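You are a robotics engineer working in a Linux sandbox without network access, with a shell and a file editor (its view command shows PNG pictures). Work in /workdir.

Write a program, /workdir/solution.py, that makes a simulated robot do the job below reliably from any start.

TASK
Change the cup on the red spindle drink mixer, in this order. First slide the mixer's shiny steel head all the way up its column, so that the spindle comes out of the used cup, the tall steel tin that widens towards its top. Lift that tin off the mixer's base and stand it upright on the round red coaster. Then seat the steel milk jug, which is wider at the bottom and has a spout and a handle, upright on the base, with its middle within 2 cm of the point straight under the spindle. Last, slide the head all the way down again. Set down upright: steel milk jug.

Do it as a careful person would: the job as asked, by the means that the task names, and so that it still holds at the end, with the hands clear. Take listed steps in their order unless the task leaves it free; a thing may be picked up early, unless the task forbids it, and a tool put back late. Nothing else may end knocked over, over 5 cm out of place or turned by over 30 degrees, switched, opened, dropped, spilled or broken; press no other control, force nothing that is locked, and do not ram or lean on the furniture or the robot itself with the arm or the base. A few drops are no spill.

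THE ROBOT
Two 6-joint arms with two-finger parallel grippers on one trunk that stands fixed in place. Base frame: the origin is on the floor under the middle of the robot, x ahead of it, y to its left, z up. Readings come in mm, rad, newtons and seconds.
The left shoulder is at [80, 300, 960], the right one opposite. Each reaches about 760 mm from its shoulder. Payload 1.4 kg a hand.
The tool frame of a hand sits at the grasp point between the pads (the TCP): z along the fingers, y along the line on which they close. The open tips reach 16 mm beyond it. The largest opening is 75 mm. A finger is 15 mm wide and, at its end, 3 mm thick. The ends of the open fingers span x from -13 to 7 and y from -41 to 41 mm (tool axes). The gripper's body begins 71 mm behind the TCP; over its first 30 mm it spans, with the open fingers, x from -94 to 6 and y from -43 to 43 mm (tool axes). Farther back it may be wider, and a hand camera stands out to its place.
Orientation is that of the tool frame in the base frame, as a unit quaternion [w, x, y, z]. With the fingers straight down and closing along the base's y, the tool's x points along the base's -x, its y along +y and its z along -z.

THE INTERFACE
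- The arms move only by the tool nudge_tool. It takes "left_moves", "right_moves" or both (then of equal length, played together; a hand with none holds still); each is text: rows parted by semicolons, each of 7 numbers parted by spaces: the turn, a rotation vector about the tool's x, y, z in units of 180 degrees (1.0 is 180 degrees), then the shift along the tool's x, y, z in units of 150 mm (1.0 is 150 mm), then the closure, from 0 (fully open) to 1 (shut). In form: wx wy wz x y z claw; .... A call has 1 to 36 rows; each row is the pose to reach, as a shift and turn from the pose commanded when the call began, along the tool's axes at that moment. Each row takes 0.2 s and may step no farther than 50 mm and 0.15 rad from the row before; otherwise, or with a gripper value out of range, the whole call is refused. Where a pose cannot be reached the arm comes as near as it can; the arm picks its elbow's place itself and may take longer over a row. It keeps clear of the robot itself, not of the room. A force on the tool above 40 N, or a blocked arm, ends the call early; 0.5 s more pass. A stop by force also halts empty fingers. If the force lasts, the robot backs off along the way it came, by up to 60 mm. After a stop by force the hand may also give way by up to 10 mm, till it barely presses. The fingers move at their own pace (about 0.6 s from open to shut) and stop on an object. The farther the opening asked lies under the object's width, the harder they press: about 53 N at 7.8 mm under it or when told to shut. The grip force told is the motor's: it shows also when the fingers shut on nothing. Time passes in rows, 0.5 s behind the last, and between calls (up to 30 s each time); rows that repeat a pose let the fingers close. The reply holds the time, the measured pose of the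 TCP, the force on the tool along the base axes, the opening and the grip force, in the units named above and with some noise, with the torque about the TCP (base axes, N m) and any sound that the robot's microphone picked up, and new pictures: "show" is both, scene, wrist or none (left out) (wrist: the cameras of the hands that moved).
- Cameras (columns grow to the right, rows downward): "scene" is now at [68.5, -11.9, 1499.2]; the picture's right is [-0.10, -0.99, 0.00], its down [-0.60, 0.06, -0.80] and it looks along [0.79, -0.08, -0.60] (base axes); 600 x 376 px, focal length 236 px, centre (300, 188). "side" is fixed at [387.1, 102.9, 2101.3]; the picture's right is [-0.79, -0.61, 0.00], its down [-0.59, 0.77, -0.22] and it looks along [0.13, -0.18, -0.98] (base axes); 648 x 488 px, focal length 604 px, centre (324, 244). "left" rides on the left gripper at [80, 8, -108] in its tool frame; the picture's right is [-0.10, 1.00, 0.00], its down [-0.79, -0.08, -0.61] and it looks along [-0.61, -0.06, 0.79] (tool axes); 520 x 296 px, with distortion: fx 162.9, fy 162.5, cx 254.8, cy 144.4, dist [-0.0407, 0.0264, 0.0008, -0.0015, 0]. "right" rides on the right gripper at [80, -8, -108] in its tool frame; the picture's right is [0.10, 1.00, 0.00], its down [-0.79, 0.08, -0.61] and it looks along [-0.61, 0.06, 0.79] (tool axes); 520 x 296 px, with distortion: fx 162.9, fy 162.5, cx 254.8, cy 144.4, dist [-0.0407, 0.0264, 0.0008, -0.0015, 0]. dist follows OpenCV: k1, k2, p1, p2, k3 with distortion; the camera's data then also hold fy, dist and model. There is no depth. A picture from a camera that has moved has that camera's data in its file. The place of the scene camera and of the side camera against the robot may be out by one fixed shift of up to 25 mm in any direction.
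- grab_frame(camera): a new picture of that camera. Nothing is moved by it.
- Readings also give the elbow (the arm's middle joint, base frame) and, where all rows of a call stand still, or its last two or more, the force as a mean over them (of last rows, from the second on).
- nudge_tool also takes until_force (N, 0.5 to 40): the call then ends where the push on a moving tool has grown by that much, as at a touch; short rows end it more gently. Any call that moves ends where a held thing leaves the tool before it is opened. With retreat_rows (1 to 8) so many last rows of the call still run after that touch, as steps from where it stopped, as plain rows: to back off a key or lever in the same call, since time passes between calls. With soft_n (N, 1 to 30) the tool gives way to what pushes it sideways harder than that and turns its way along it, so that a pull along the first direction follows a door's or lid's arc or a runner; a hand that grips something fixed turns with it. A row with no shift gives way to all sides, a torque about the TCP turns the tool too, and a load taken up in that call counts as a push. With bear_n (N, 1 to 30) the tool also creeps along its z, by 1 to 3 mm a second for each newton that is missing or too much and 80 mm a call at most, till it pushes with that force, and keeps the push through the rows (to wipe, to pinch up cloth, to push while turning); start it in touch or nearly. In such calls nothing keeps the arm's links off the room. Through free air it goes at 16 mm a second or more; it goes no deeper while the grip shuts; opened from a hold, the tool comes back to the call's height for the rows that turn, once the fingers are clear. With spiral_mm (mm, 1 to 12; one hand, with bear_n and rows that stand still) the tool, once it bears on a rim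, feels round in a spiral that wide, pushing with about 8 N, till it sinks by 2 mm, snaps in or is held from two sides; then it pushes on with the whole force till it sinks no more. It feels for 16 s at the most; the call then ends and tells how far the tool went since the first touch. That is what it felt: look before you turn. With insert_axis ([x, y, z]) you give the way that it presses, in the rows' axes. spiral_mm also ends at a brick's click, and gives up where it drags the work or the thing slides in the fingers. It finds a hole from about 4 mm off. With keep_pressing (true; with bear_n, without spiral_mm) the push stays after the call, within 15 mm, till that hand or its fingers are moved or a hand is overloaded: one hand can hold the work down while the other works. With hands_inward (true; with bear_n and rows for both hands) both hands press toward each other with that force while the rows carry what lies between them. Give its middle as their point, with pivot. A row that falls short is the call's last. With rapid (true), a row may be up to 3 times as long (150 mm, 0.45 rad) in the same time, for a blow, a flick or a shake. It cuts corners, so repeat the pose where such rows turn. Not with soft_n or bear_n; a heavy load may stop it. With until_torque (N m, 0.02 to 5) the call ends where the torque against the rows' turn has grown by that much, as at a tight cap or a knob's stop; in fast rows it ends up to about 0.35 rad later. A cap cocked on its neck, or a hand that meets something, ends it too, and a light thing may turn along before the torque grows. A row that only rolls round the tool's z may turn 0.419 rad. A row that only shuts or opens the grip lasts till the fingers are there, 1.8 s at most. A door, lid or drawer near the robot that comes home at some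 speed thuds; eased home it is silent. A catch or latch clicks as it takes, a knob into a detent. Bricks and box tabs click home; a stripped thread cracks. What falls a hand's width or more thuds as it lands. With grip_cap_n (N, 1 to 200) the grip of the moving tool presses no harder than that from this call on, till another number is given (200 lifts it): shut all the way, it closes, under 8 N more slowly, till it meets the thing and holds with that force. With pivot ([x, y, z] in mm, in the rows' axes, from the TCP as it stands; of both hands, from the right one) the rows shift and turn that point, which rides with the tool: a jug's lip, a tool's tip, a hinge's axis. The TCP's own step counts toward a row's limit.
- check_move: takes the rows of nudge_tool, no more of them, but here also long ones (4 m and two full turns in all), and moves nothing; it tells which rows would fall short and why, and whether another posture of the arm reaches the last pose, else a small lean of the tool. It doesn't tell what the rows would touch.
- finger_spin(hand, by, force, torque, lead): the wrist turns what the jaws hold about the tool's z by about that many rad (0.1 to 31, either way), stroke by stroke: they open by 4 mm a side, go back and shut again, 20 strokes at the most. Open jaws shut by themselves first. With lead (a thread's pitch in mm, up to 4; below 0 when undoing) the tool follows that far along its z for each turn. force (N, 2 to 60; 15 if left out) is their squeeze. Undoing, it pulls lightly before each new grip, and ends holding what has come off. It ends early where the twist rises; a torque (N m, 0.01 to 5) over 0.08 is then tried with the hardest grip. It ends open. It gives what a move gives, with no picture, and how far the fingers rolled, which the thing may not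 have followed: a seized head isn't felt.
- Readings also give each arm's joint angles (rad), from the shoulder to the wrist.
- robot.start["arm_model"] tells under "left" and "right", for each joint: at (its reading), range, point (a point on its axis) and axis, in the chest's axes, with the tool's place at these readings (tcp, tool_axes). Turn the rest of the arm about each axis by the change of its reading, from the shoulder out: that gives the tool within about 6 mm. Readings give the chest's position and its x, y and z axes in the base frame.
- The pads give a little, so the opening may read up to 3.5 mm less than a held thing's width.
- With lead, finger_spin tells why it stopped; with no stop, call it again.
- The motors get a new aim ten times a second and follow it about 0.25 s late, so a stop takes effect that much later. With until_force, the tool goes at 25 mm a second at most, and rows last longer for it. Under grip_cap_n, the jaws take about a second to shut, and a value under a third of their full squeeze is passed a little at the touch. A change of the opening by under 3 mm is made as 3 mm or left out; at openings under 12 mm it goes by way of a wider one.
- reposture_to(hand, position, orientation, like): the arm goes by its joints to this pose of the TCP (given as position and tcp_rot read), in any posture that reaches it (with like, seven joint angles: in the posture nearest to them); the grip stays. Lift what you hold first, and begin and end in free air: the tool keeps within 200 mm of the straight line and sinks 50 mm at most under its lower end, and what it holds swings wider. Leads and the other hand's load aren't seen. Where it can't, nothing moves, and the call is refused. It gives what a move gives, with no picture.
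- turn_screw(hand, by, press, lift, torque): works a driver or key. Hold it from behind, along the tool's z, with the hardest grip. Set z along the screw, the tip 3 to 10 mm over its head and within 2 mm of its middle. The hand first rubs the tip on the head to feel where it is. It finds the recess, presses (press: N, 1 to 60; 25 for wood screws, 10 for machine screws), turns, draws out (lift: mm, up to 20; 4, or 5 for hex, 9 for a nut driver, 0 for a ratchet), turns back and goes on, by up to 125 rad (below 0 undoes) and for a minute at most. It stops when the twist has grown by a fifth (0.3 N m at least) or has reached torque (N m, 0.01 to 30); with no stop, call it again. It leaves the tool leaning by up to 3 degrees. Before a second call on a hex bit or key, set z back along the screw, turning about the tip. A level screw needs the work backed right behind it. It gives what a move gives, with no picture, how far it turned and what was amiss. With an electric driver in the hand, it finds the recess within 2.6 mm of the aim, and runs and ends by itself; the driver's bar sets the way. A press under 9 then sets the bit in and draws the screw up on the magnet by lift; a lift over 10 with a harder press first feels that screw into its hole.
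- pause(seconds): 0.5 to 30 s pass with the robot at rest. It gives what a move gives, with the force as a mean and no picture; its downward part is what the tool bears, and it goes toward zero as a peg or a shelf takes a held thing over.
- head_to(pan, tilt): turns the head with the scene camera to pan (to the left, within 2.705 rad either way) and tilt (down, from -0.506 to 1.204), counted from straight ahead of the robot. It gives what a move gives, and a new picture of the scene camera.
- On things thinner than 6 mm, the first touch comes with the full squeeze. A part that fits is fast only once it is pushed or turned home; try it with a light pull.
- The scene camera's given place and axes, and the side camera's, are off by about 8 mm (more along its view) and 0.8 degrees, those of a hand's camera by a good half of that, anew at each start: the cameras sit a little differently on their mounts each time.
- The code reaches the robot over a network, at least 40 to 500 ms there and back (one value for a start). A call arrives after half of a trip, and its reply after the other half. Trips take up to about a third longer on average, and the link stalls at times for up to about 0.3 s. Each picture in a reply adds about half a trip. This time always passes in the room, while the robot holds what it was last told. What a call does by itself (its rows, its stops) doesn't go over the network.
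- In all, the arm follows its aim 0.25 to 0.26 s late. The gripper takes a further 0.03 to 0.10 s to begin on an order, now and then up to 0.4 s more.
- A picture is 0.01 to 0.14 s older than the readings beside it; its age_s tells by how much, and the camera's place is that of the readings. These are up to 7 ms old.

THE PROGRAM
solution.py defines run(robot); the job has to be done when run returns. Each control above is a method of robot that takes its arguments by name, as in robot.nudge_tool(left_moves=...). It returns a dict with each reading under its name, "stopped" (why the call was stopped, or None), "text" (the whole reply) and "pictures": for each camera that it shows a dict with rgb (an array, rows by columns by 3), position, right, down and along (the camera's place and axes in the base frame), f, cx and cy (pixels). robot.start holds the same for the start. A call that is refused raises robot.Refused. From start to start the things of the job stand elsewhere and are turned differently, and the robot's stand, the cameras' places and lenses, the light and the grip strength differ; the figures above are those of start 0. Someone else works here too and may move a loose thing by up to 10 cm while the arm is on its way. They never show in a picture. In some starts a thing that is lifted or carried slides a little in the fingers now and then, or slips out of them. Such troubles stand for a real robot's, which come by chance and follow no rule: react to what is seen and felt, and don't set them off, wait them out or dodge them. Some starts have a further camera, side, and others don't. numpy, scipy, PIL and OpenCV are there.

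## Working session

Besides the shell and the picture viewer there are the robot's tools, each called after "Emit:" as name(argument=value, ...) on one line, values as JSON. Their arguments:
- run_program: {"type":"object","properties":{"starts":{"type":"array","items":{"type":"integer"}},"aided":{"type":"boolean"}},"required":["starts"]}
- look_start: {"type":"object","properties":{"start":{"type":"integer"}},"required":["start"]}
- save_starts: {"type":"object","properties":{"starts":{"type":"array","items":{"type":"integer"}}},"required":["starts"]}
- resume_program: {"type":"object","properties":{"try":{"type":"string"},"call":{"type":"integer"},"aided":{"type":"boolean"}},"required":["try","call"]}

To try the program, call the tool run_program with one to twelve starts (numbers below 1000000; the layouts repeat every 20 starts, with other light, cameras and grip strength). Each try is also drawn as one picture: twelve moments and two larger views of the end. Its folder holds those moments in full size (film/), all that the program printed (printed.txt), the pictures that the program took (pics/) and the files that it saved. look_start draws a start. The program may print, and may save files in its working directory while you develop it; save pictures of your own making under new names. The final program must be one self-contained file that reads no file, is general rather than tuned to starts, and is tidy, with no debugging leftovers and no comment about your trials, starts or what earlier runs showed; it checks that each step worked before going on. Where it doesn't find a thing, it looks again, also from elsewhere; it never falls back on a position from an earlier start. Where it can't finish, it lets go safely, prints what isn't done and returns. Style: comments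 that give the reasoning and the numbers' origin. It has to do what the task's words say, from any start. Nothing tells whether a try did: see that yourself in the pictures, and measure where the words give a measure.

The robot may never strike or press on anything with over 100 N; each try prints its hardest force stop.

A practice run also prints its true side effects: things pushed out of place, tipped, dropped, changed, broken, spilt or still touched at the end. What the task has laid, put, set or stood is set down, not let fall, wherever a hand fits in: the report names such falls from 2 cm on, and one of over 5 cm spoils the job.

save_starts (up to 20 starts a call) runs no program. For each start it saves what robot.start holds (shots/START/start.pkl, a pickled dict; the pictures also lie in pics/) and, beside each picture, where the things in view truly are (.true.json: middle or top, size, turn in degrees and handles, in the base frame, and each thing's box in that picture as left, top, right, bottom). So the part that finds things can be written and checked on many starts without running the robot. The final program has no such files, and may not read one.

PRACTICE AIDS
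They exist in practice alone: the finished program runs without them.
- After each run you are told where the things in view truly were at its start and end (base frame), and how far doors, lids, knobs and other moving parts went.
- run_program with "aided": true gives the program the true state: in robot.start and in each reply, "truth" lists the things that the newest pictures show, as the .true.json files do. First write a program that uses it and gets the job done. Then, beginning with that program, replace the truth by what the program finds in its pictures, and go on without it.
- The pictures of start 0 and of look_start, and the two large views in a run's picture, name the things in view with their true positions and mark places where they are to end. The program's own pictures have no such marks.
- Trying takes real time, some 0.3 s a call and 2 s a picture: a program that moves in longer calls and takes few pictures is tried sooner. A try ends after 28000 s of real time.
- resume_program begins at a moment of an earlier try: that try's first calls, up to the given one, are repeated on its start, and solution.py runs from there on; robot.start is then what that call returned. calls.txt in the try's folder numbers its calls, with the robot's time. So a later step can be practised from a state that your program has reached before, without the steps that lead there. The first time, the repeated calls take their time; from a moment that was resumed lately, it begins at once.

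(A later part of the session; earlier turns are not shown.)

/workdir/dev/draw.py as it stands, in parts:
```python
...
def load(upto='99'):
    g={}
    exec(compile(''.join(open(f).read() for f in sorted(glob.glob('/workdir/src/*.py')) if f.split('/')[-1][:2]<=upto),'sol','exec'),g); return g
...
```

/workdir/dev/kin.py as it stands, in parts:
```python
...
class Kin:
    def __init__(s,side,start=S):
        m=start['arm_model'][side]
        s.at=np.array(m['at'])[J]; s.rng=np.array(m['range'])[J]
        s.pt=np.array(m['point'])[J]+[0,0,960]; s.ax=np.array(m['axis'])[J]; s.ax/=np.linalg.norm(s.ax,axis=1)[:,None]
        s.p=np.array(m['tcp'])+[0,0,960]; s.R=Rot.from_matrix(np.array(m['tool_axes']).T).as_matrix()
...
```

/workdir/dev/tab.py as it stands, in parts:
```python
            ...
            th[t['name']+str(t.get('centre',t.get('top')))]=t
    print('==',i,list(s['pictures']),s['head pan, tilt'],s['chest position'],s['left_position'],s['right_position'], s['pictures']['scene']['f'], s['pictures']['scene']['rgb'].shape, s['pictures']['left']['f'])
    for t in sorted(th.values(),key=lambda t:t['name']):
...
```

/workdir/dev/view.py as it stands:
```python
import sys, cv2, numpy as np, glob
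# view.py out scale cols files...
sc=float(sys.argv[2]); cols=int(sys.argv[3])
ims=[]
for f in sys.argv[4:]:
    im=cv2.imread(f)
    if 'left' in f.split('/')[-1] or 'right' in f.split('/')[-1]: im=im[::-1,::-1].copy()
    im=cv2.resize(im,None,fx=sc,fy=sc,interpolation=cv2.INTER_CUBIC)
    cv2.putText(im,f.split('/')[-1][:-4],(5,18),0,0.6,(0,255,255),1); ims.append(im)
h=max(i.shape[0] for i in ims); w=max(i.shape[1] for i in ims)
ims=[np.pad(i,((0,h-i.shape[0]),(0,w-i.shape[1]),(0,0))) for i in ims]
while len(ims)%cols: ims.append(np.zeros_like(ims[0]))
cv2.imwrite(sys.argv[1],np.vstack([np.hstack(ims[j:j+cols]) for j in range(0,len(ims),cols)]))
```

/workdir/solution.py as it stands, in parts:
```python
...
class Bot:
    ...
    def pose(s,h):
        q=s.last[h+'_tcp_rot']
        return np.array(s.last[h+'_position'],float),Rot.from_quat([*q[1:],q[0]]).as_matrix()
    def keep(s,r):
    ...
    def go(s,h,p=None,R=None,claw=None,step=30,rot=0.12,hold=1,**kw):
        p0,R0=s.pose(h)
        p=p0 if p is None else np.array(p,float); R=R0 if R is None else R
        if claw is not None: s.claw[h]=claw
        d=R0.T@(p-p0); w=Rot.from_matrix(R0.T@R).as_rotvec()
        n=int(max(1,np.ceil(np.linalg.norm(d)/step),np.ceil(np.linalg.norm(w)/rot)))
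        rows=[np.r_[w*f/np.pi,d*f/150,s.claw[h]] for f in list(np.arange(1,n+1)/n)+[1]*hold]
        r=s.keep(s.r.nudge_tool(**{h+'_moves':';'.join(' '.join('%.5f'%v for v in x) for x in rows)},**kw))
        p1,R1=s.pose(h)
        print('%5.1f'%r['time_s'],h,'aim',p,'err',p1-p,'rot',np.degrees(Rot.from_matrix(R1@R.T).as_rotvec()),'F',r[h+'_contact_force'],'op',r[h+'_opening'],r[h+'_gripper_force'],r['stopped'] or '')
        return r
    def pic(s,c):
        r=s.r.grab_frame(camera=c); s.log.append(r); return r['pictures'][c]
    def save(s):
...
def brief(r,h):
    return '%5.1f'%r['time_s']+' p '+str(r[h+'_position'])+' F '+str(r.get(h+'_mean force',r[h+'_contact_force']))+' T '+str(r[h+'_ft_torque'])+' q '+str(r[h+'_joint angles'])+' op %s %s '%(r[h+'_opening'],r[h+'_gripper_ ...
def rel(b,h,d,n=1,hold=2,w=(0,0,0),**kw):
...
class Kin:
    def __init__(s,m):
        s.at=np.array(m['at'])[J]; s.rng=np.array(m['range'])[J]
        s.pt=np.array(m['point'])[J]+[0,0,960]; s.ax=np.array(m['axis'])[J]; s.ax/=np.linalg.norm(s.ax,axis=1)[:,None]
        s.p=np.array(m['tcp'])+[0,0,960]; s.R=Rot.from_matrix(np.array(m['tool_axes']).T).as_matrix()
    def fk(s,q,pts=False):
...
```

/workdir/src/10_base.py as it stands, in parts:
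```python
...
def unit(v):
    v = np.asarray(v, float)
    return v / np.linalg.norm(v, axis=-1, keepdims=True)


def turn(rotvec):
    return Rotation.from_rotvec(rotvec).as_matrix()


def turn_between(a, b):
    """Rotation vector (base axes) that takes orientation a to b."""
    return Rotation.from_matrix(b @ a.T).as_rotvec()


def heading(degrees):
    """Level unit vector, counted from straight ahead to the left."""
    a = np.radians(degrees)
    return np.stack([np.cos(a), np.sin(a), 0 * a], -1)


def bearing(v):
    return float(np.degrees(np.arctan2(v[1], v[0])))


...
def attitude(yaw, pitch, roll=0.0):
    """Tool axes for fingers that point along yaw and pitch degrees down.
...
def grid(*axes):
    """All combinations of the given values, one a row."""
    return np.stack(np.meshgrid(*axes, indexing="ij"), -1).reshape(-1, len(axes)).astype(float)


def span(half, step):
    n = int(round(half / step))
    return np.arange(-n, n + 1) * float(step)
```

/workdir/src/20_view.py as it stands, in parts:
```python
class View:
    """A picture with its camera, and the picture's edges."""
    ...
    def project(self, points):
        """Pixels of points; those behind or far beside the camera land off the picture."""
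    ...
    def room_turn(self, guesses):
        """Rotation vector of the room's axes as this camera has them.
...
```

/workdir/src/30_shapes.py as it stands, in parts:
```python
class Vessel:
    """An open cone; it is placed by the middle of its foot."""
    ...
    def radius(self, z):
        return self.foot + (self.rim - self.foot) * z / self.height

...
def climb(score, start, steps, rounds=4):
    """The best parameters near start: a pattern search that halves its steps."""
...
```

View /workdir/dev/a.png

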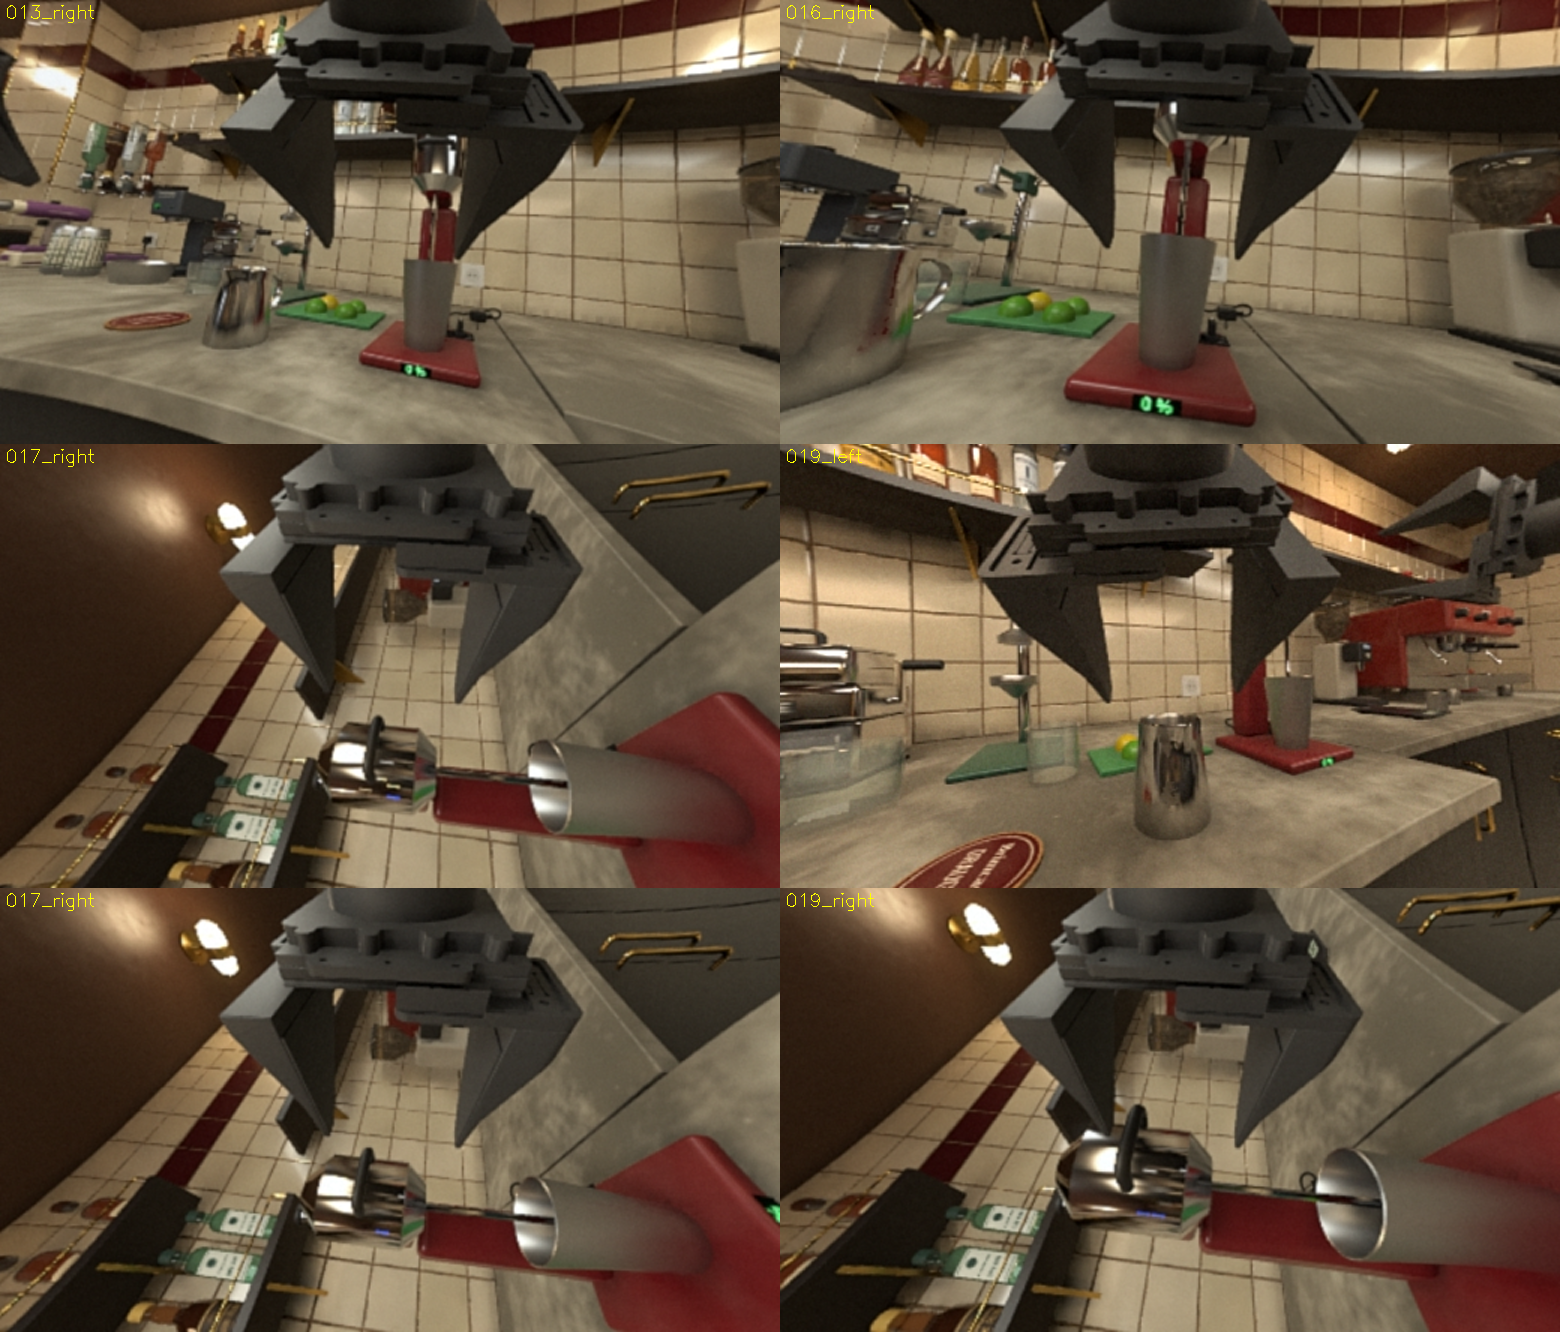

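```bash
cd /workdir; python3 - <<'E'
import pickle
L=pickle.load(open('runs/003_start7/log.pkl','rb'))
for r in L:
    if r.get('stopped'): print(r['stopped'])
print(L[0].keys()); print({k:(v if k!='rgb' else 0) for k,v in L[0]['pictures']['right'].items()})
print(L[0]['truth'][:3])
E
cat > src/40_arm.py <<'E'


class Trouble(Exception):
    """A step did not work; the text says what was seen or felt."""


class Link:
    """The robot's controls, and the newest readings that came back."""

    def __init__(self, robot):
        self.robot = robot
        self.readings = dict(robot.start)

    def call(self, control, **arguments):
        reply = getattr(self.robot, control)(**arguments)
        self.readings.update(reply)
        return reply

    def picture(self, camera):
        return self.robot.grab_frame(camera=camera)["pictures"][camera]


class Chain:
    """Kinematics of one arm, in the poses that its readings give."""

    JOINTS = [0, 1, 3, 4, 5, 6]  # the third reading belongs to no joint
    STIFFNESS = np.array([80, 80, 80, 10, 10, 10]) * 1000.0  # N mm/rad, from lag against load

    def __init__(self, model, chest):
        self.rest = np.array(model["at"])[self.JOINTS]
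        self.low, self.high = np.array(model["range"])[self.JOINTS].T
        self.points = np.array(model["point"])[self.JOINTS] + chest
        self.axes = unit(np.array(model["axis"])[self.JOINTS])
        self.tcp = np.array(model["tcp"]) + chest
        self.tool = Rotation.from_matrix(np.array(model["tool_axes"]).T).as_matrix()

    def forward(self, q):
        """Place and axes of the tool, and the Jacobian (shift above turn)."""
        rot, shift, points, axes = np.eye(3), np.zeros(3), [], []
        for point, axis, joint in zip(self.points, self.axes, turn(self.axes * (q - self.rest)[:, None])):
            points.append(rot @ point + shift)
            axes.append(rot @ axis)
            shift = shift + rot @ (point - joint @ point)
            rot = rot @ joint
        tcp = rot @ self.tcp + shift
        return tcp, rot @ self.tool, np.vstack([np.cross(axes, tcp - points).T, np.transpose(axes)])

    def inverse(self, place, axes, q):
        """Joint angles near q for a pose, and by how many mm they miss it."""
        weights = np.array([1, 1, 1, 200, 200, 200])  # a turn counts as at a lever of 200 mm
        for _ in range(40):
            tcp, tool, jacobian = self.forward(q)
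            miss = np.r_[place - tcp, turn_between(tool, axes)] * weights
            if np.linalg.norm(miss) < 0.1:
                break
            jacobian = jacobian * weights[:, None]
            step = np.linalg.solve(jacobian.T @ jacobian + 100 * np.eye(6), jacobian.T @ miss)
            q = np.clip(q + step * min(1, 0.3 / (np.abs(step).max() + 1e-9)), self.low, self.high)
        return q, float(np.linalg.norm(miss))

    def leading(self, place, axes, force, q):
        """The command under which the soft joints rest at this pose and give this force."""
        if not np.any(force):
            return place, axes
        q, _ = self.inverse(place, axes, q)
        tcp, tool, jacobian = self.forward(q)
        ahead, turned, _ = self.forward(q + jacobian[:3].T @ force / self.STIFFNESS)
        return place + ahead - tcp, turned @ tool.T @ axes


class Arm:
    """One arm. Its poses are true ones: the readings, set right by what its camera sees."""

    WRIST = np.array([-44.0, 0.0, -240.0])  # the wrist's pitch joint in tool axes
    WIDEST = 75.0

    def __init__(self, link, name):
        self.link, self.name = link, name
        self.side = 1 if name == "left" else -1
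        self.chain = Chain(link.readings["arm_model"][name], np.array(link.readings["chest position"]))
        self.shoulder = self.chain.points[0]
        self.bend = np.radians([0.0, 3.0, 0.0])  # the hand droops, until a picture tells by how much
        self.command = self.read()
        self.trim = np.zeros(6)
        self.claw = 0.0
        self.load = 0.0

    def reading(self, what):
        return self.link.readings[f"{self.name}_{what}"]

    def joints(self):
        return np.array(self.reading("joint angles"))[Chain.JOINTS]

    def read(self):
        w, *xyz = self.reading("tcp_rot")
        return np.array(self.reading("position"), float), Rotation.from_quat([*xyz, w]).as_matrix()

    def swing(self, wrist):
        """The arm's own axes: the base's, turned with the shoulder."""
        return turn(UP * np.radians(bearing(wrist - self.shoulder)))

    def bent(self, place, axes, sign):
        """A read pose as it truly is (sign 1), or a true pose as it will be read (sign -1)."""
        wrist = place + axes @ self.WRIST
        axes = turn(sign * self.swing(wrist) @ self.bend) @ axes
        return wrist - axes @ self.WRIST, axes

    def pose(self):
        return self.bent(*self.read(), 1)

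    def reaches(self, place, axes):
        return self.chain.inverse(*self.bent(place, axes, -1), self.chain.rest)[1] < 1

    def play(self, commands, **options):
        """One call through these commanded poses. Gives why it stopped, or None."""
        place, axes = self.command
        rows = [np.r_[axes.T @ turn_between(axes, a) / np.pi, axes.T @ (p - place) / 150, self.claw]
                for p, a in commands]
        text = ";".join(" ".join(f"{v:.5f}" for v in row) for row in rows)
        stopped = self.link.call("nudge_tool", **{f"{self.name}_moves": text}, **options)["stopped"]
        if stopped:
            self.command, self.trim = self.read(), np.zeros(6)
        else:
            self.command = commands[-1]
        return stopped

    def aim(self, place, axes):
        """The command for a true pose, allowing for the load and the lag last seen."""
        place, axes = self.chain.leading(*self.bent(place, axes, -1), self.load * UP, self.joints())
        return place + self.trim[:3], turn(self.trim[3:]) @ axes

    def glide(self, commands, speed, rest=1):
        """Straight on from command to command at a speed in mm/s, then some rows at rest."""
        rows, (p0, a0) = [], self.command
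        for p1, a1 in commands:
            w = turn_between(a0, a1)
            # A row takes 0.2 s; turns go at 1 rad for each 300 mm.
            n = int(max(np.linalg.norm(p1 - p0), 300 * np.linalg.norm(w)) / (0.2 * speed)) + 1
            rows += [(p0 + f * (p1 - p0), turn(f * w) @ a0) for f in np.arange(1, n + 1) / n]
            p0, a0 = p1, a1
        rows += [(p0, a0)] * rest
        for k in range(0, len(rows), 36):
            stopped = self.play(rows[k:k + 36])
            if stopped:
                return stopped
        return None

    def move(self, *poses, speed=160, within=None):
        """Go through true poses; with within (mm), take up the joints' lag at the last."""
        stopped = self.glide([self.aim(*pose) for pose in poses], speed)
        for _ in range(4 if within else 0):
            place, axes = self.pose()
            miss = np.r_[poses[-1][0] - place, turn_between(axes, poses[-1][1])]
            if stopped or (np.linalg.norm(miss[:3]) < within and np.linalg.norm(miss[3:]) < 0.02):
                break
            # The limits keep a hand that has met something from pressing harder and harder.
            limit = np.array([35, 35, 35, 0.1, 0.1, 0.1])
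            self.trim = np.clip(self.trim + miss, -limit, limit)
            stopped = self.glide([self.aim(*poses[-1])], 60)
        if stopped:
            raise Trouble(f"the {self.name} arm {stopped}")

    def travel(self, *poses, **options):
        """A long move; the lag of the last one says nothing about it."""
        self.trim = np.zeros(6)
        self.move(*poses, **options)

    def relax(self):
        """Command the pose that the hand has, so that it presses on nothing."""
        self.load, self.trim = 0.0, np.zeros(6)
        self.glide([self.read()], 100)

    def grip(self, opening, **options):
        self.claw = 1 - opening / self.WIDEST
        self.play([self.command] * 4, **options)

    def own_outline(self, view):
        """Mask of the hand in its own picture: two wedge fingers and the body behind them."""
        place, axes = self.read()
        gap = self.reading("opening") / 2
        parts = [grid((-94, 8), (-55, 55), (-130, -60))]
        for side in (-1, 1):
            tip = grid((-13, 7), (side * gap, side * (gap + 3)), (16,))
            root = grid((-88, 7), (side * gap, side * (gap + 28)), (-60,))
            parts.append(np.vstack([tip, root]))
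        mask = np.zeros(view.rgb.shape[:2], np.uint8)
        for part in parts:
            cv2.fillConvexPoly(mask, cv2.convexHull(view.project(place + part @ axes.T).astype(np.int32)), 1)
        return cv2.dilate(mask, np.ones((7, 7), np.uint8))

    def look(self):
        """A picture from the hand. The room's plumb and level edges in it tell the hand's bend."""
        view = View(self.link.picture(self.name))
        view.hidden = self.own_outline(view)
        place, axes = self.read()
        wrist = place + axes @ self.WRIST
        swing = self.swing(wrist)
        guesses = -(self.bend + np.radians(grid(*[span(6, 2)] * 3))) @ swing.T
        room, support = view.room_turn(guesses)
        if support > 150 and np.linalg.norm(room) < np.radians(12):
            self.bend = -swing.T @ room
        bend = turn(swing @ self.bend)
        view.eye, view.axes = wrist + bend @ (view.eye - wrist), view.axes @ bend.T
        return view
E
cat > dev/build.sh <<'E'
#!/bin/bash
# build.sh [extra files]
cd /workdir; cat src/*.py "$@" > solution.py; python3 -m py_compile solution.py
E
chmod +x dev/build.sh
```

```text
stopped in row 3 (right hand): the force on the tool changed by as much as was asked; the commanded pose now lies on the row's line, as far along as the tool got
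stopped in row 3 (right hand): the held thing left the tool; the commanded pose is now the measured one
stopped in row 5 (right hand): the arm was blocked; the commanded pose is now the measured one
dict_keys(['stopped', 'text', 'time_s', 'left_position', 'left_tcp_rot', 'left_contact_force', 'left_ft_torque', 'left_opening', 'left_gripper_force', 'left_joint angles', 'left_elbow', 'right_position', 'right_tcp_rot', 'right_contact_force', 'right_ft_torque', 'right_opening', 'right_gripper_force', 'right_joint angles', 'right_elbow', 'chest position', 'chest axes', 'head pan, tilt', 'truth', 'pictures', 'arm_model'])
{'position': array([ 318.7, -306.6,  990.7]), 'right': array([-1.069e-01,  9.942e-01, -9.000e-04]), 'down': array([0.7809, 0.0844, 0.6188]), 'along': array([ 0.6154,  0.0655, -0.7855]), 'f': 162.9, 'cx': 254.8, 'cy': 144.4, 'fy': 162.5, 'dist': array([-0.0407,  0.0264,  0.0008, -0.0015,  0.    ]), 'model': 'radial', 'age_s': 0.045, 'rgb': 0}
[{'name': 'mixer head', 'centre': [684.0, -190.0, 1215.0], 'handles': [[600.0, -190.0, 1220.0]], 'moves': 'slides', 'axis': [0.0, 0.0, 1.0], 'now': -0.0, 'shut_open': [0.0, 120.0]}, {'name': 'mixing tin', 'centre': [670.0, -190.0, 985.0], 'size': [88.0, 84.0, 130.0], 'yaw': 0.0, 'tilt': 0, 'foot_top_z': [920.0, 1050.0]}, {'name': 'cork coaster', 'centre': [596.0, 265.0, 902.0], 'size': [100.0, 100.0, 5.0], 'yaw': 166.0, 'tilt': 0, 'foot_top_z': [900.0, 905.0]}]
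```

```bash
cd /workdir; cat > dev/log.py <<'E'


import pickle
np.set_printoptions(precision=1,suppress=True,linewidth=200)
LOG=[]; TRUTH={}
_call=Link.call; _pic=Link.picture
def _note(r):
    for t in r.get('truth') or []: TRUTH[t['name']]=t
def call(self,control,**a):
    r=_call(self,control,**a); LOG.append(dict(r,control=control)); _note(r)
    heard=[l for l in r['text'].split('\n') if 'heard' in l]
    if r['stopped'] or heard: print('   !! call',len(LOG),r['time_s'],r['stopped'],heard)
    return r
def pic(self,c):
    r=self.robot.grab_frame(camera=c); LOG.append({**self.readings,**r,'control':'grab'}); _note(r); return r['pictures'][c]
Link.call=call; Link.picture=pic
def dump(): pickle.dump(LOG,open('log.pkl','wb'))
def foot(name):
    t=TRUTH[name]; return np.r_[t['centre'][:2],t['foot_top_z'][0]]
def tell(link,name,msg=''):
    link.picture('scene'); t=TRUTH[name]; print('   TRUE',msg,name,t['centre'],t.get('foot_top_z'),'tilt',t.get('tilt'),'yaw',t.get('yaw'),t.get('now',''))
E
cat > dev/e4.py <<'E'
TIN=Vessel('tin',30,42.7,130); JUG=Vessel('jug',44,34.5,110)
def find(view,v,guess,r=48,h=30):
    P=guess+grid(span(r,4),span(r,4),span(h,5))
    s=v.fit(view,P,blur=1.5)
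    best=max((climb(lambda p:v.fit(view,p),P[k],(2,2,2),3) for k in np.argsort(-s)[:6]),key=lambda x:x[1])
    return best
def pinch_pose(v,at,yaw,pitch,side,depth=15):
    slant=np.arctan2(v.rim-v.foot,v.height)
    chord=depth/np.tan(np.radians(pitch))
    R=turn(-side*slant*heading(yaw))@attitude(yaw,pitch)
    sag=(chord/2)**2/(2*v.rim)
    tip=at+(v.height-depth)*UP+side*(v.radius(v.height-depth/2)-sag/2-1)*heading(yaw+90)+chord/2*heading(yaw)
    return tip-R@np.array([5,0,16.]),R
def st(arm,msg):
    print('%5.1f'%arm.link.readings['time_s'],len(LOG),msg,'pose',arm.pose()[0],'trim',arm.trim[:3],'lead',arm.command[0]-arm.read()[0],'F',arm.reading('contact_force'),'op',arm.reading('opening'),arm.reading('gripper_force'),'bend',np.degrees(arm.bend))
def take(arm,v,name,guess,yaw,pitch,side):
    p,R=pinch_pose(v,guess,yaw,pitch,side)
    arm.claw=0
    arm.travel((p-100*heading(yaw)+30*UP,R))
    at,s=find(arm.look(),v,guess); print('found',at,s,at-foot(name))
    p,R=pinch_pose(v,at,yaw,pitch,side)
    arm.move((p-45*heading(yaw)+28*UP,R),within=4); st(arm,'near')
    at,s=find(arm.look(),v,at,12,10); print('found',at,s,at-foot(name))
    p,R=pinch_pose(v,at,yaw,pitch,side)
    arm.grip(26)
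    arm.move((p-25*heading(yaw)+22*UP,R),within=2,speed=60); st(arm,'over'); arm.look()
    arm.move((p,R),within=2,speed=40); st(arm,'on'); print('   aim',p); arm.look(); tell(arm.link,name,'before')
    arm.grip(0); st(arm,'shut'); arm.look(); tell(arm.link,name,'shut')
    p,R=arm.pose()
    arm.load=1.5
    arm.move((p+15*UP,R),within=3,speed=40); st(arm,'lift'); arm.look(); tell(arm.link,name,'lift')
    return R.T@(at-p),R
def put(arm,name,hold,R,at):
    p=at-R@hold
    arm.move((p+10*UP,R),within=3,speed=40); st(arm,'above'); tell(arm.link,name,'above')
    for k in range(7):
        arm.glide([(arm.command[0]-8*UP,arm.command[1])],30); st(arm,'down')
    tell(arm.link,name,'down')
    arm.relax(); st(arm,'relaxed')
    arm.grip(26); tell(arm.link,name,'open')
    p,R=arm.pose(); back=unit(R[:,2]*[1,1,0])
    arm.move((p-25*back+25*UP,R),(p-90*back+40*UP,R),speed=60); tell(arm.link,name,'away'); arm.look()
def slide(arm,seat,z0,dist,force):
    R=attitude(0,-5,90); bar=seat+[-70,0,z0]
    arm.claw=0.4
    arm.travel((bar-[110,0,0],R),within=6)
    v=arm.look()
    if z0<350:
        seat,s=find(v,TIN,seat); print('seat',seat,s); bar=seat+[-70,0,z0]
    arm.move((bar-[45,0,0],R),within=4);v=arm.look()
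    if z0<350:
        seat,s=find(v,TIN,seat,12,10); print('seat',seat,s); bar=seat+[-70,0,z0]
    arm.move((bar-[4,0,0],R),within=3,speed=50); st(arm,'bar'); arm.look()
    arm.grip(0); st(arm,'bar shut'); arm.relax()
    p0,R0=arm.read(); q=arm.joints(); L=arm.chain.leading
    for k in range(6):
        p=arm.read()[0]; p=np.r_[p0[:2],p[2]]
        d=np.clip(p0[2]+dist-p[2],-45,45)*UP
        rows=[L(p,R0,f*UP,q) for f in np.linspace(0,force,10)[1:]]+[L(p+f*d,R0,force*UP,q) for f in np.linspace(0,1,11)[1:]]
        rows+=rows[-1:]*4+[L(p+d,R0,f*UP,q) for f in np.linspace(force,0,9)[1:]]
        arm.play(rows); st(arm,'slid'); tell(arm.link,'mixer head'); tell(arm.link,'drink mixer')
        if abs(arm.read()[0][2]-p[2])<2: break
    arm.relax(); arm.grip(45); p,R=arm.pose()
    arm.move((p-[110,0,0],R),speed=80); arm.look(); tell(arm.link,'mixer head')
    return seat
def run(robot):
    link=Link(robot); _note(robot.start); L=Arm(link,'left'); R=Arm(link,'right')
    try:
        for a in (L,R):
            p,_=a.pose(); a.travel((p+[-30,0,170],attitude(0,70)))
        link.picture('scene')
        seat=slide(R,foot('mixing tin'),298,125,20)
        R.travel((seat+[-200,-40,200],attitude(0,20)))
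        hold,A=take(R,TIN,'mixing tin',seat,0,22,-1)
        p,_=R.pose(); R.move((p-[120,0,0],A),speed=60,within=4); tell(link,'mixing tin','out')
        H=np.array([seat[0]-120,-40,seat[2]-20]); A=turn(UP*0.5)@A
        R.move((H-A@hold+25*UP,A),speed=80)
        put(R,'mixing tin',hold,A,H)
        R.travel(([370,-300,1080],attitude(0,40)))
        hold,A=take(L,TIN,'mixing tin',foot('mixing tin'),-35,40,1)
        p,_=L.pose(); L.move((p+120*UP,A),speed=60,within=4); tell(link,'mixing tin','out')
        H=foot('cork coaster')+[0,0,5]; A=turn(UP*0.5)@A
        L.move((H-A@hold+130*UP,A),speed=80)
        put(L,'mixing tin',hold,A,H)
        L.travel(([370,300,1080],attitude(0,40)))
        hold,A=take(R,JUG,'steel milk jug',foot('steel milk jug'),35,22,-1)
        p,_=R.pose(); R.move((p+20*UP,A),speed=60,within=4); tell(link,'steel milk jug','out')
        A=turn(-UP*np.radians(45))@A
        R.move((seat-[120,0,0]-A@hold+15*UP,A),speed=80,within=4); R.look()
        put(R,'steel milk jug',hold,A,seat)
        R.travel((seat+[-200,-40,300],attitude(0,10)))
        slide(R,seat,418,-125,-7)
    finally: dump()
E
dev/build.sh dev/log.py dev/e4.py
```

```text
(no output)
```

Emit:
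run_program(starts=[7], aided=true)

```text
start 7: the program crashed; ended at 142 s after 102 calls; force stops 0; side effects: red coaster2 was pushed out of place; mixing tin is still touched; picture: runs/010_start7/film.png
truly, at the start (base frame, mm): mixer head middle [684.0, -190.0, 1215.0], slid to -0.0 (shut 0.0, open 120.0); mixing tin middle [670.0, -190.0, 985.0], turned 0.0 degrees; cork coaster middle [596.0, 265.0, 902.0], turned 166.0 degrees; steel milk jug middle [615.0, 88.0, 955.0], turned 0.0 degrees; drink mixer base top [670.0, -190.0, 920.0], turned -90.0 degrees; mixer spindle middle [670.0, -190.0, 1038.0], turned to 0.0 degrees (shut 0.0, open 360.0); mixer speed knob middle [760.0, -245.0, 933.0], turned to 0.0 degrees (shut 0.0, open 120.0); drink mixer middle [705.0, -190.0, 1116.0], turned -90.0 degrees; rocks glass middle [780.0, 210.0, 943.0], turned 0.0 degrees; garnish drawer middle [692.0, 24.0, 751.0], slid to 0.0 (shut 0.0, open 400.0); rocks glass middle [800.0, 430.0, 943.0], turned 0.0 degrees
truly, at the end (base frame, mm): mixer head middle [683.0, -190.0, 1335.0], slid to 119.8 (shut 0.0, open 120.0); mixing tin middle [646.0, 263.0, 971.0], turned 51.0 degrees; cork coaster middle [580.0, 425.0, 902.0], turned 176.0 degrees; steel milk jug middle [614.0, 337.0, 955.0], turned 6.0 degrees; drink mixer base top [670.0, -190.0, 920.0], turned -90.0 degrees; rocks glass middle [780.0, 210.0, 943.0], turned 0.0 degrees; rocks glass middle [800.0, 430.0, 943.0], turned 0.0 degrees; lime half middle [795.0, 75.0, 926.0], turned 0.0 degrees; mixer spindle middle [670.0, -190.0, 1158.0], turned to -0.0 degrees (shut 0.0, open 360.0); press ram middle [927.0, 280.0, 1167.0], slid to -0.0 (shut 0.0, open 75.0); lemon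 half middle [853.0, 75.0, 926.0], turned 0.0 degrees; garnish board middle [820.0, 40.0, 906.0], turned 3.0 degrees; citrus press middle [950.0, 280.0, 1065.0], turned -90.0 degrees; lime half middle [795.0, 0.0, 926.0], turned 0.0 degrees; drink mixer middle [705.0, -190.0, 1116.0], turned -90.0 degrees; lime half middle [853.0, 0.0, 926.0], turned 0.0 degrees
truly, parts that move: mixer head slides from 0 (shut) to 120 (open) mm: -0 at the start, -0 to 120 on the way, 119.8 at the end; mixer spindle turns from 0 (shut) to 360 (open) degrees: 0 at the start, 0 to 0 on the way, -0 at the end; mixer speed knob turns from 0 (shut) to 120 (open) degrees: 0 at the start, 0 to 0 on the way, 0 at the end; garnish drawer slides from 0 (shut) to 400 (open) mm: 0 at the start, 0 to 0 on the way, 0 at the end; press ram slides from 0 (shut) to 75 (open) mm: -0 at the start, -0 to -0 on the way, -0 at the end
 [-1.2  2.6 -9.6] lead [ -3.3  -1.9 -40.7] F [-1.1, -0.6, 6.2] op 6.6 59.3 bend [ 0.3  4.7 -0. ]
   TRUE down mixing tin [570.0, -24.0, 968.0] [896.0, 1040.0] tilt 7 yaw 14.0 
 96.9 65 relaxed pose [ 565.   -62.  1037.7] trim [0. 0. 0.] lead [-0.1  0.1 -2.6] F [2.1, 0.3, 2.0] op 6.6 58.8 bend [ 0.3  4.7 -0. ]
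   TRUE open mixing tin [575.0, -21.0, 966.0] [899.0, 1033.0] tilt 2 yaw 12.0 
   TRUE away mixing tin [576.0, -19.0, 965.0] [900.0, 1030.0] tilt 0 yaw 11.0 
found [578.5 -22.  901. ] 0.5477535784227691 [ 2.5 -3.   1. ]
110.7 75 near pose [ 565.7   38.1 1059.8] trim [ 0.5 -1.1 -4.4] lead [ 0.5 -1.  -6.2] F [0.6, 0.5, 1.4] op 74.9 0.0 bend [-1.8  2.3  1.8]
found [577.  -23.  901.5] 0.4385524489485641 [ 1.  -4.   1.5]
114.2 78 over pose [ 581.1   25.9 1052.4] trim [ 0.5 -1.1 -4.4] lead [-0.1 -1.3 -4.3] F [-6.7, 3.6, -3.8] op 26.1 0.1 bend [-1.9  2.4  1.6]
117.5 81 on pose [ 600.9   11.3 1030.3] trim [-0.1 -0.9 -6.5] lead [-0.1 -0.9 -6.2] F [0.3, 0.0, 0.4] op 26.1 0.1 bend [-1.9  2.3  1.8]
   aim [ 600.9   11.4 1030.5]
   TRUE before mixing tin [576.0, -19.0, 965.0] [900.0, 1030.0] tilt 0 yaw 11.0 
119.7 84 shut pose [ 600.6   10.6 1027.9] trim [-0.1 -0.9 -6.5] lead [-0.4 -0.1 -4.2] F [-5.7, 3.1, 0.0] op 6.6 59.5 bend [-1.8  2.5  1.7]
   TRUE shut mixing tin [584.0, -21.0, 966.0] [900.0, 1032.0] tilt 1 yaw 20.0 
125.3 91 lift pose [ 598.3   12.  1037.5] trim [ 7.6 -7.1 21.4] lead [12.7 -9.8 39.8] F [0.4, -0.1, -0.9] op 6.6 59.2 bend [-1.7  2.6  1.8]
   TRUE lift mixing tin [580.0, -19.0, 974.0] [908.0, 1040.0] tilt 1 yaw 20.0 
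   TRUE out mixing tin [580.0, -20.0, 975.0] [908.0, 1041.0] tilt 1 yaw 20.0 
   !! call 102 142.0 stopped in row 5 (left hand): the arm was blocked; the commanded pose is now the measured one []
Traceback (most recent call last):
  File "solution.py", line 519, in run
    put(L,'mixing tin',hold,A,H)
    ~~~^^^^^^^^^^^^^^^^^^^^^^^^^
  File "solution.py", line 470, in put
    arm.move((p+10*UP,R),within=3,speed=40); st(arm,'above'); tell(arm.link,name,'above')
    ~~~~~~~~^^^^^^^^^^^^^^^^^^^^^^^^^^^^^^^
  File "solution.py", line 371, in move
    raise Trouble(f"the {self.name} arm {stopped}")
<run_path>.Trouble: the left arm stopped in row 5 (left hand): the arm was blocked; the commanded pose is now the measured one
```

```bash
cd /workdir; cat runs/010_start7/printed.txt | cut -c1-230; ls runs/010_start7/pics | grep png | tr '\n' ' '
```

```text
seat [ 651.5 -188.   928. ] 0.5007044229152362
seat [ 653.  -188.5  929.5] 0.43006540469923654
 15.4 9 bar pose [ 579.3 -188.2 1226.1] trim [ 3.   0.4 -1.9] lead [ 2.7  0.2 -0.5] F [-3.6, -0.1, -1.8] op 44.9 0.0 bend [0.6 5.  0.2]
 17.3 11 bar shut pose [ 579.7 -188.1 1221.9] trim [ 3.   0.4 -1.9] lead [1.9 0.3 2.8] F [-4.0, -0.5, -0.7] op 9.8 58.8 bend [0.4 5.2 0.3]
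 25.3 13 slid pose [ 579.1 -187.8 1276.4] trim [0. 0. 0.] lead [ 1.6 -0.2 -9.3] F [3.7, 0.3, 1.5] op 9.8 58.7 bend [0.4 5.2 0.3]
   TRUE  mixer head [683.0, -190.0, 1269.0] None tilt None yaw None 54.6
   TRUE  drink mixer [705.0, -190.0, 1116.0] [900.0, 1332.0] tilt 0 yaw -90.0 
 32.7 16 slid pose [ 579.  -186.6 1327.4] trim [0. 0. 0.] lead [ 1.3 -1.4 -6. ] F [1.0, -0.2, -0.6] op 9.8 59.4 bend [0.4 5.2 0.3]
   TRUE  mixer head [683.0, -190.0, 1320.0] None tilt None yaw None 105.5
   TRUE  drink mixer [705.0, -190.0, 1116.0] [900.0, 1332.0] tilt 0 yaw -90.0 
 40.2 19 slid pose [ 579.8 -188.6 1341.9] trim [0. 0. 0.] lead [-0.2  0.5  5.1] F [-6.1, 0.7, -7.8] op 9.8 59.2 bend [0.4 5.2 0.3]
   TRUE  mixer head [683.0, -190.0, 1335.0] None tilt None yaw None 120.0
   TRUE  drink mixer [705.0, -190.0, 1116.0] [900.0, 1332.0] tilt 0 yaw -90.0 
 47.7 22 slid pose [ 579.6 -188.3 1342.1] trim [0. 0. 0.] lead [-0.2  0.1  4.8] F [-4.6, -0.6, -4.1] op 9.8 59.0 bend [0.4 5.2 0.3]
   TRUE  mixer head [683.0, -190.0, 1335.0] None tilt None yaw None 120.0
   TRUE  drink mixer [705.0, -190.0, 1116.0] [900.0, 1332.0] tilt 0 yaw -90.0 
   TRUE  mixer head [683.0, -190.0, 1335.0] None tilt None yaw None 119.9
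found [ 654.  -187.5  925.5] 0.4762103747115114 [-16.    2.5   5.5]
 62.0 33 near pose [ 613.3 -227.2 1082.4] trim [0. 0. 0.] lead [ 1.4 -0.3 -3.4] F [-8.3, -0.1, -4.1] op 74.5 0.1 bend [0.2 4.6 0. ]
found [ 656.  -188.   930.5] 0.4314596137577978 [-14.    2.   10.5]
 66.4 37 over pose [ 636.9 -227.8 1077.1] trim [ 2.2 -0.6 -3.8] lead [ 1.7 -0.8 -2.8] F [-5.7, -1.6, -2.0] op 26.5 0.1 bend [ 0.2  3.6 -0.2]
 70.8 41 on pose [ 663.3 -227.6 1055.9] trim [ 1.9 -0.7 -2.8] lead [ 0.2 -1.  -2.6] F [2.4, 0.9, 1.7] op 26.5 0.0 bend [ 0.1  4.9 -0.2]
   aim [ 661.6 -228.  1056.1]
   TRUE before mixing tin [670.0, -190.0, 985.0] [920.0, 1050.0] tilt 0 yaw 0.0 
 73.0 44 shut pose [ 664.2 -226.4 1056.8] trim [ 1.9 -0.7 -2.8] lead [ 0.  -0.6 -2.2] F [2.4, 1.0, 1.9] op 6.6 58.9 bend [0.3 4.5 0.1]
   TRUE shut mixing tin [680.0, -185.0, 987.0] [918.0, 1055.0] tilt 3 yaw -16.0 
 75.5 47 lift pose [ 663.9 -224.9 1067.8] trim [ 1.9 -0.7 -2.8] lead [ 4.2 -0.1 18.1] F [-5.2, -0.2, -3.9] op 6.6 59.1 bend [0.1 4.8 0.7]
   TRUE lift mixing tin [681.0, -185.0, 998.0] [930.0, 1065.0] tilt 2 yaw -15.0 
   TRUE out mixing tin [562.0, -187.0, 1000.0] [932.0, 1067.0] tilt 2 yaw -15.0 
 86.0 55 above pose [ 557.3  -67.7 1044.5] trim [-1.2  2.6 -9.6] lead [2.  3.2 7. ] F [-0.8, -0.8, -0.2] op 6.6 58.9 bend [ 0.3  4.7 -0. ]
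   TRUE above mixing tin [555.0, -34.0, 975.0] [907.0, 1042.0] tilt 2 yaw 14.0 
 87.5 57 down pose [ 556.4  -68.1 1036.1] trim [-1.2  2.6 -9.6] lead [2.8 3.6 7.4] F [1.2, -0.3, 0.5] op 6.6 59.2 bend [ 0.3  4.7 -0. ]
 88.8 58 down pose [ 558.3  -67.  1035.8] trim [-1.2  2.6 -9.6] lead [ 1.3  2.6 -0.5] F [0.3, 0.0, 1.0] op 6.6 58.9 bend [ 0.3  4.7 -0. ]
 90.0 59 down pose [ 559.3  -66.3 1035.5] trim [-1.2  2.6 -9.6] lead [ 0.6  2.  -8.3] F [1.0, 0.2, 3.2] op 6.6 59.1 bend [ 0.3  4.7 -0. ]
 91.3 60 down pose [ 560.8  -65.7 1035.2] trim [-1.2  2.6 -9.6] lead [ -0.6   1.5 -16.2] F [-0.3, -0.7, 4.2] op 6.6 58.7 bend [ 0.3  4.7 -0. ]
 92.6 61 down pose [ 562.   -64.4 1035.4] trim [-1.2  2.6 -9.6] lead [ -1.4   0.3 -24.6] F [0.0, -0.9, 5.3] op 6.6 58.9 bend [ 0.3  4.7 -0. ]
 93.9 62 down pose [ 562.6  -63.1 1035.1] trim [-1.2  2.6 -9.6] lead [ -1.6  -0.9 -32.5] F [-1.3, -1.8, 6.4] op 6.6 58.9 bend [ 0.3  4.7 -0. ]
 95.1 63 down pose [ 564.8  -61.9 1035.2] trim [-1.2  2.6 -9.6] lead [ -3.3  -1.9 -40.7] F [-1.1, -0.6, 6.2] op 6.6 59.3 bend [ 0.3  4.7 -0. ]
   TRUE down mixing tin [570.0, -24.0, 968.0] [896.0, 1040.0] tilt 7 yaw 14.0 
 96.9 65 relaxed pose [ 565.   -62.  1037.7] trim [0. 0. 0.] lead [-0.1  0.1 -2.6] F [2.1, 0.3, 2.0] op 6.6 58.8 bend [ 0.3  4.7 -0. ]
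   TRUE open mixing tin [575.0, -21.0, 966.0] [899.0, 1033.0] tilt 2 yaw 12.0 
   TRUE away mixing tin [576.0, -19.0, 965.0] [900.0, 1030.0] tilt 0 yaw 11.0 
found [578.5 -22.  901. ] 0.5477535784227691 [ 2.5 -3.   1. ]
110.7 75 near pose [ 565.7   38.1 1059.8] trim [ 0.5 -1.1 -4.4] lead [ 0.5 -1.  -6.2] F [0.6, 0.5, 1.4] op 74.9 0.0 bend [-1.8  2.3  1.8]
found [577.  -23.  901.5] 0.4385524489485641 [ 1.  -4.   1.5]
114.2 78 over pose [ 581.1   25.9 1052.4] trim [ 0.5 -1.1 -4.4] lead [-0.1 -1.3 -4.3] F [-6.7, 3.6, -3.8] op 26.1 0.1 bend [-1.9  2.4  1.6]
117.5 81 on pose [ 600.9   11.3 1030.3] trim [-0.1 -0.9 -6.5] lead [-0.1 -0.9 -6.2] F [0.3, 0.0, 0.4] op 26.1 0.1 bend [-1.9  2.3  1.8]
   aim [ 600.9   11.4 1030.5]
   TRUE before mixing tin [576.0, -19.0, 965.0] [900.0, 1030.0] tilt 0 yaw 11.0 
119.7 84 shut pose [ 600.6   10.6 1027.9] trim [-0.1 -0.9 -6.5] lead [-0.4 -0.1 -4.2] F [-5.7, 3.1, 0.0] op 6.6 59.5 bend [-1.8  2.5  1.7]
   TRUE shut mixing tin [584.0, -21.0, 966.0] [900.0, 1032.0] tilt 1 yaw 20.0 
125.3 91 lift pose [ 598.3   12.  1037.5] trim [ 7.6 -7.1 21.4] lead [12.7 -9.8 39.8] F [0.4, -0.1, -0.9] op 6.6 59.2 bend [-1.7  2.6  1.8]
   TRUE lift mixing tin [580.0, -19.0, 974.0] [908.0, 1040.0] tilt 1 yaw 20.0 
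   TRUE out mixing tin [580.0, -20.0, 975.0] [908.0, 1041.0] tilt 1 yaw 20.0 
   !! call 102 142.0 stopped in row 5 (left hand): the arm was blocked; the commanded pose is now the measured one []
Traceback (most recent call last):
  File "solution.py", line 519, in run
    put(L,'mixing tin',hold,A,H)
    ~~~^^^^^^^^^^^^^^^^^^^^^^^^^
  File "solution.py", line 470, in put
    arm.move((p+10*UP,R),within=3,speed=40); st(arm,'above'); tell(arm.link,name,'above')
    ~~~~~~~~^^^^^^^^^^^^^^^^^^^^^^^^^^^^^^^
  File "solution.py", line 371, in move
    raise Trouble(f"the {self.name} arm {stopped}")
<run_path>.Trouble: the left arm stopped in row 5 (left hand): the arm was blocked; the commanded pose is now the measured one
000_left.png 000_right.png 000_scene.png 000_side.png 003_scene.png 005_right.png 008_right.png 011_right.png 017_scene.png 018_scene.png 021_scene.png 022_scene.png 025_scene.png 026_scene.png 029_scene.png 030_scene.png 035_right.png 036_scene.png 040_right.png 042_right.png 047_right.png 052_right.png 053_scene.png 055_right.png 056_scene.png 058_right.png 059_scene.png 062_scene.png 067_scene.png 076_scene.png 079_scene.png 081_scene.png 082_right.png 086_left.png 089_left.png 093_left.png 096_left.png 097_scene.png 099_left.png 100_scene.png 106_left.png 107_scene.png 113_scene.png 
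```

View /workdir/runs/010_start7/film.png

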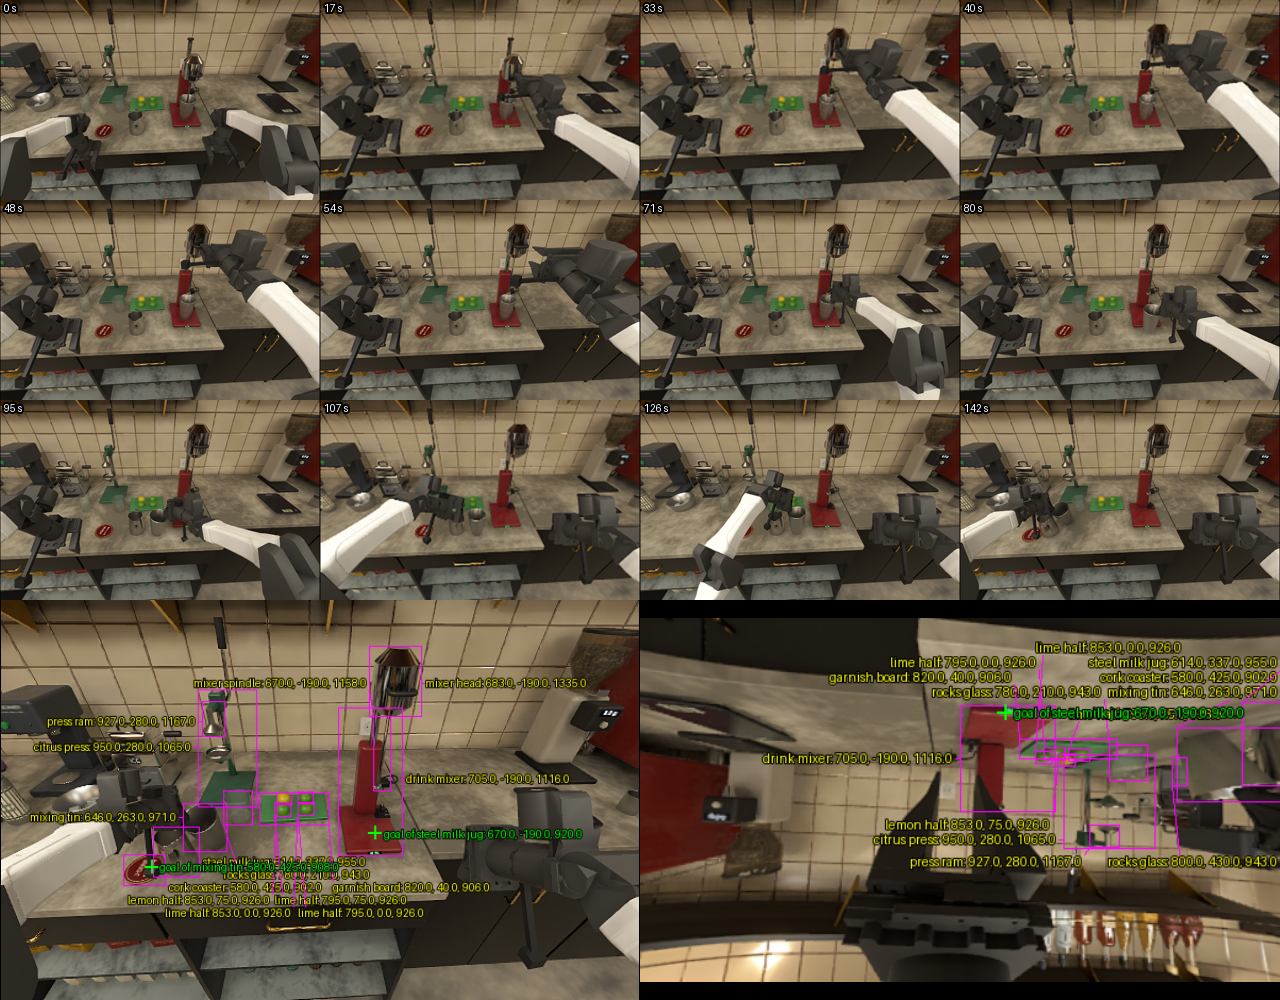

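```bash
cd /workdir; P=runs/010_start7/pics; python3 dev/view.py dev/a.png 1.5 2 $P/035_right.png $P/040_right.png $P/047_right.png $P/052_right.png $P/058_right.png $P/082_right.png $P/089_left.png $P/106_left.png
```

```text
(no output)
```

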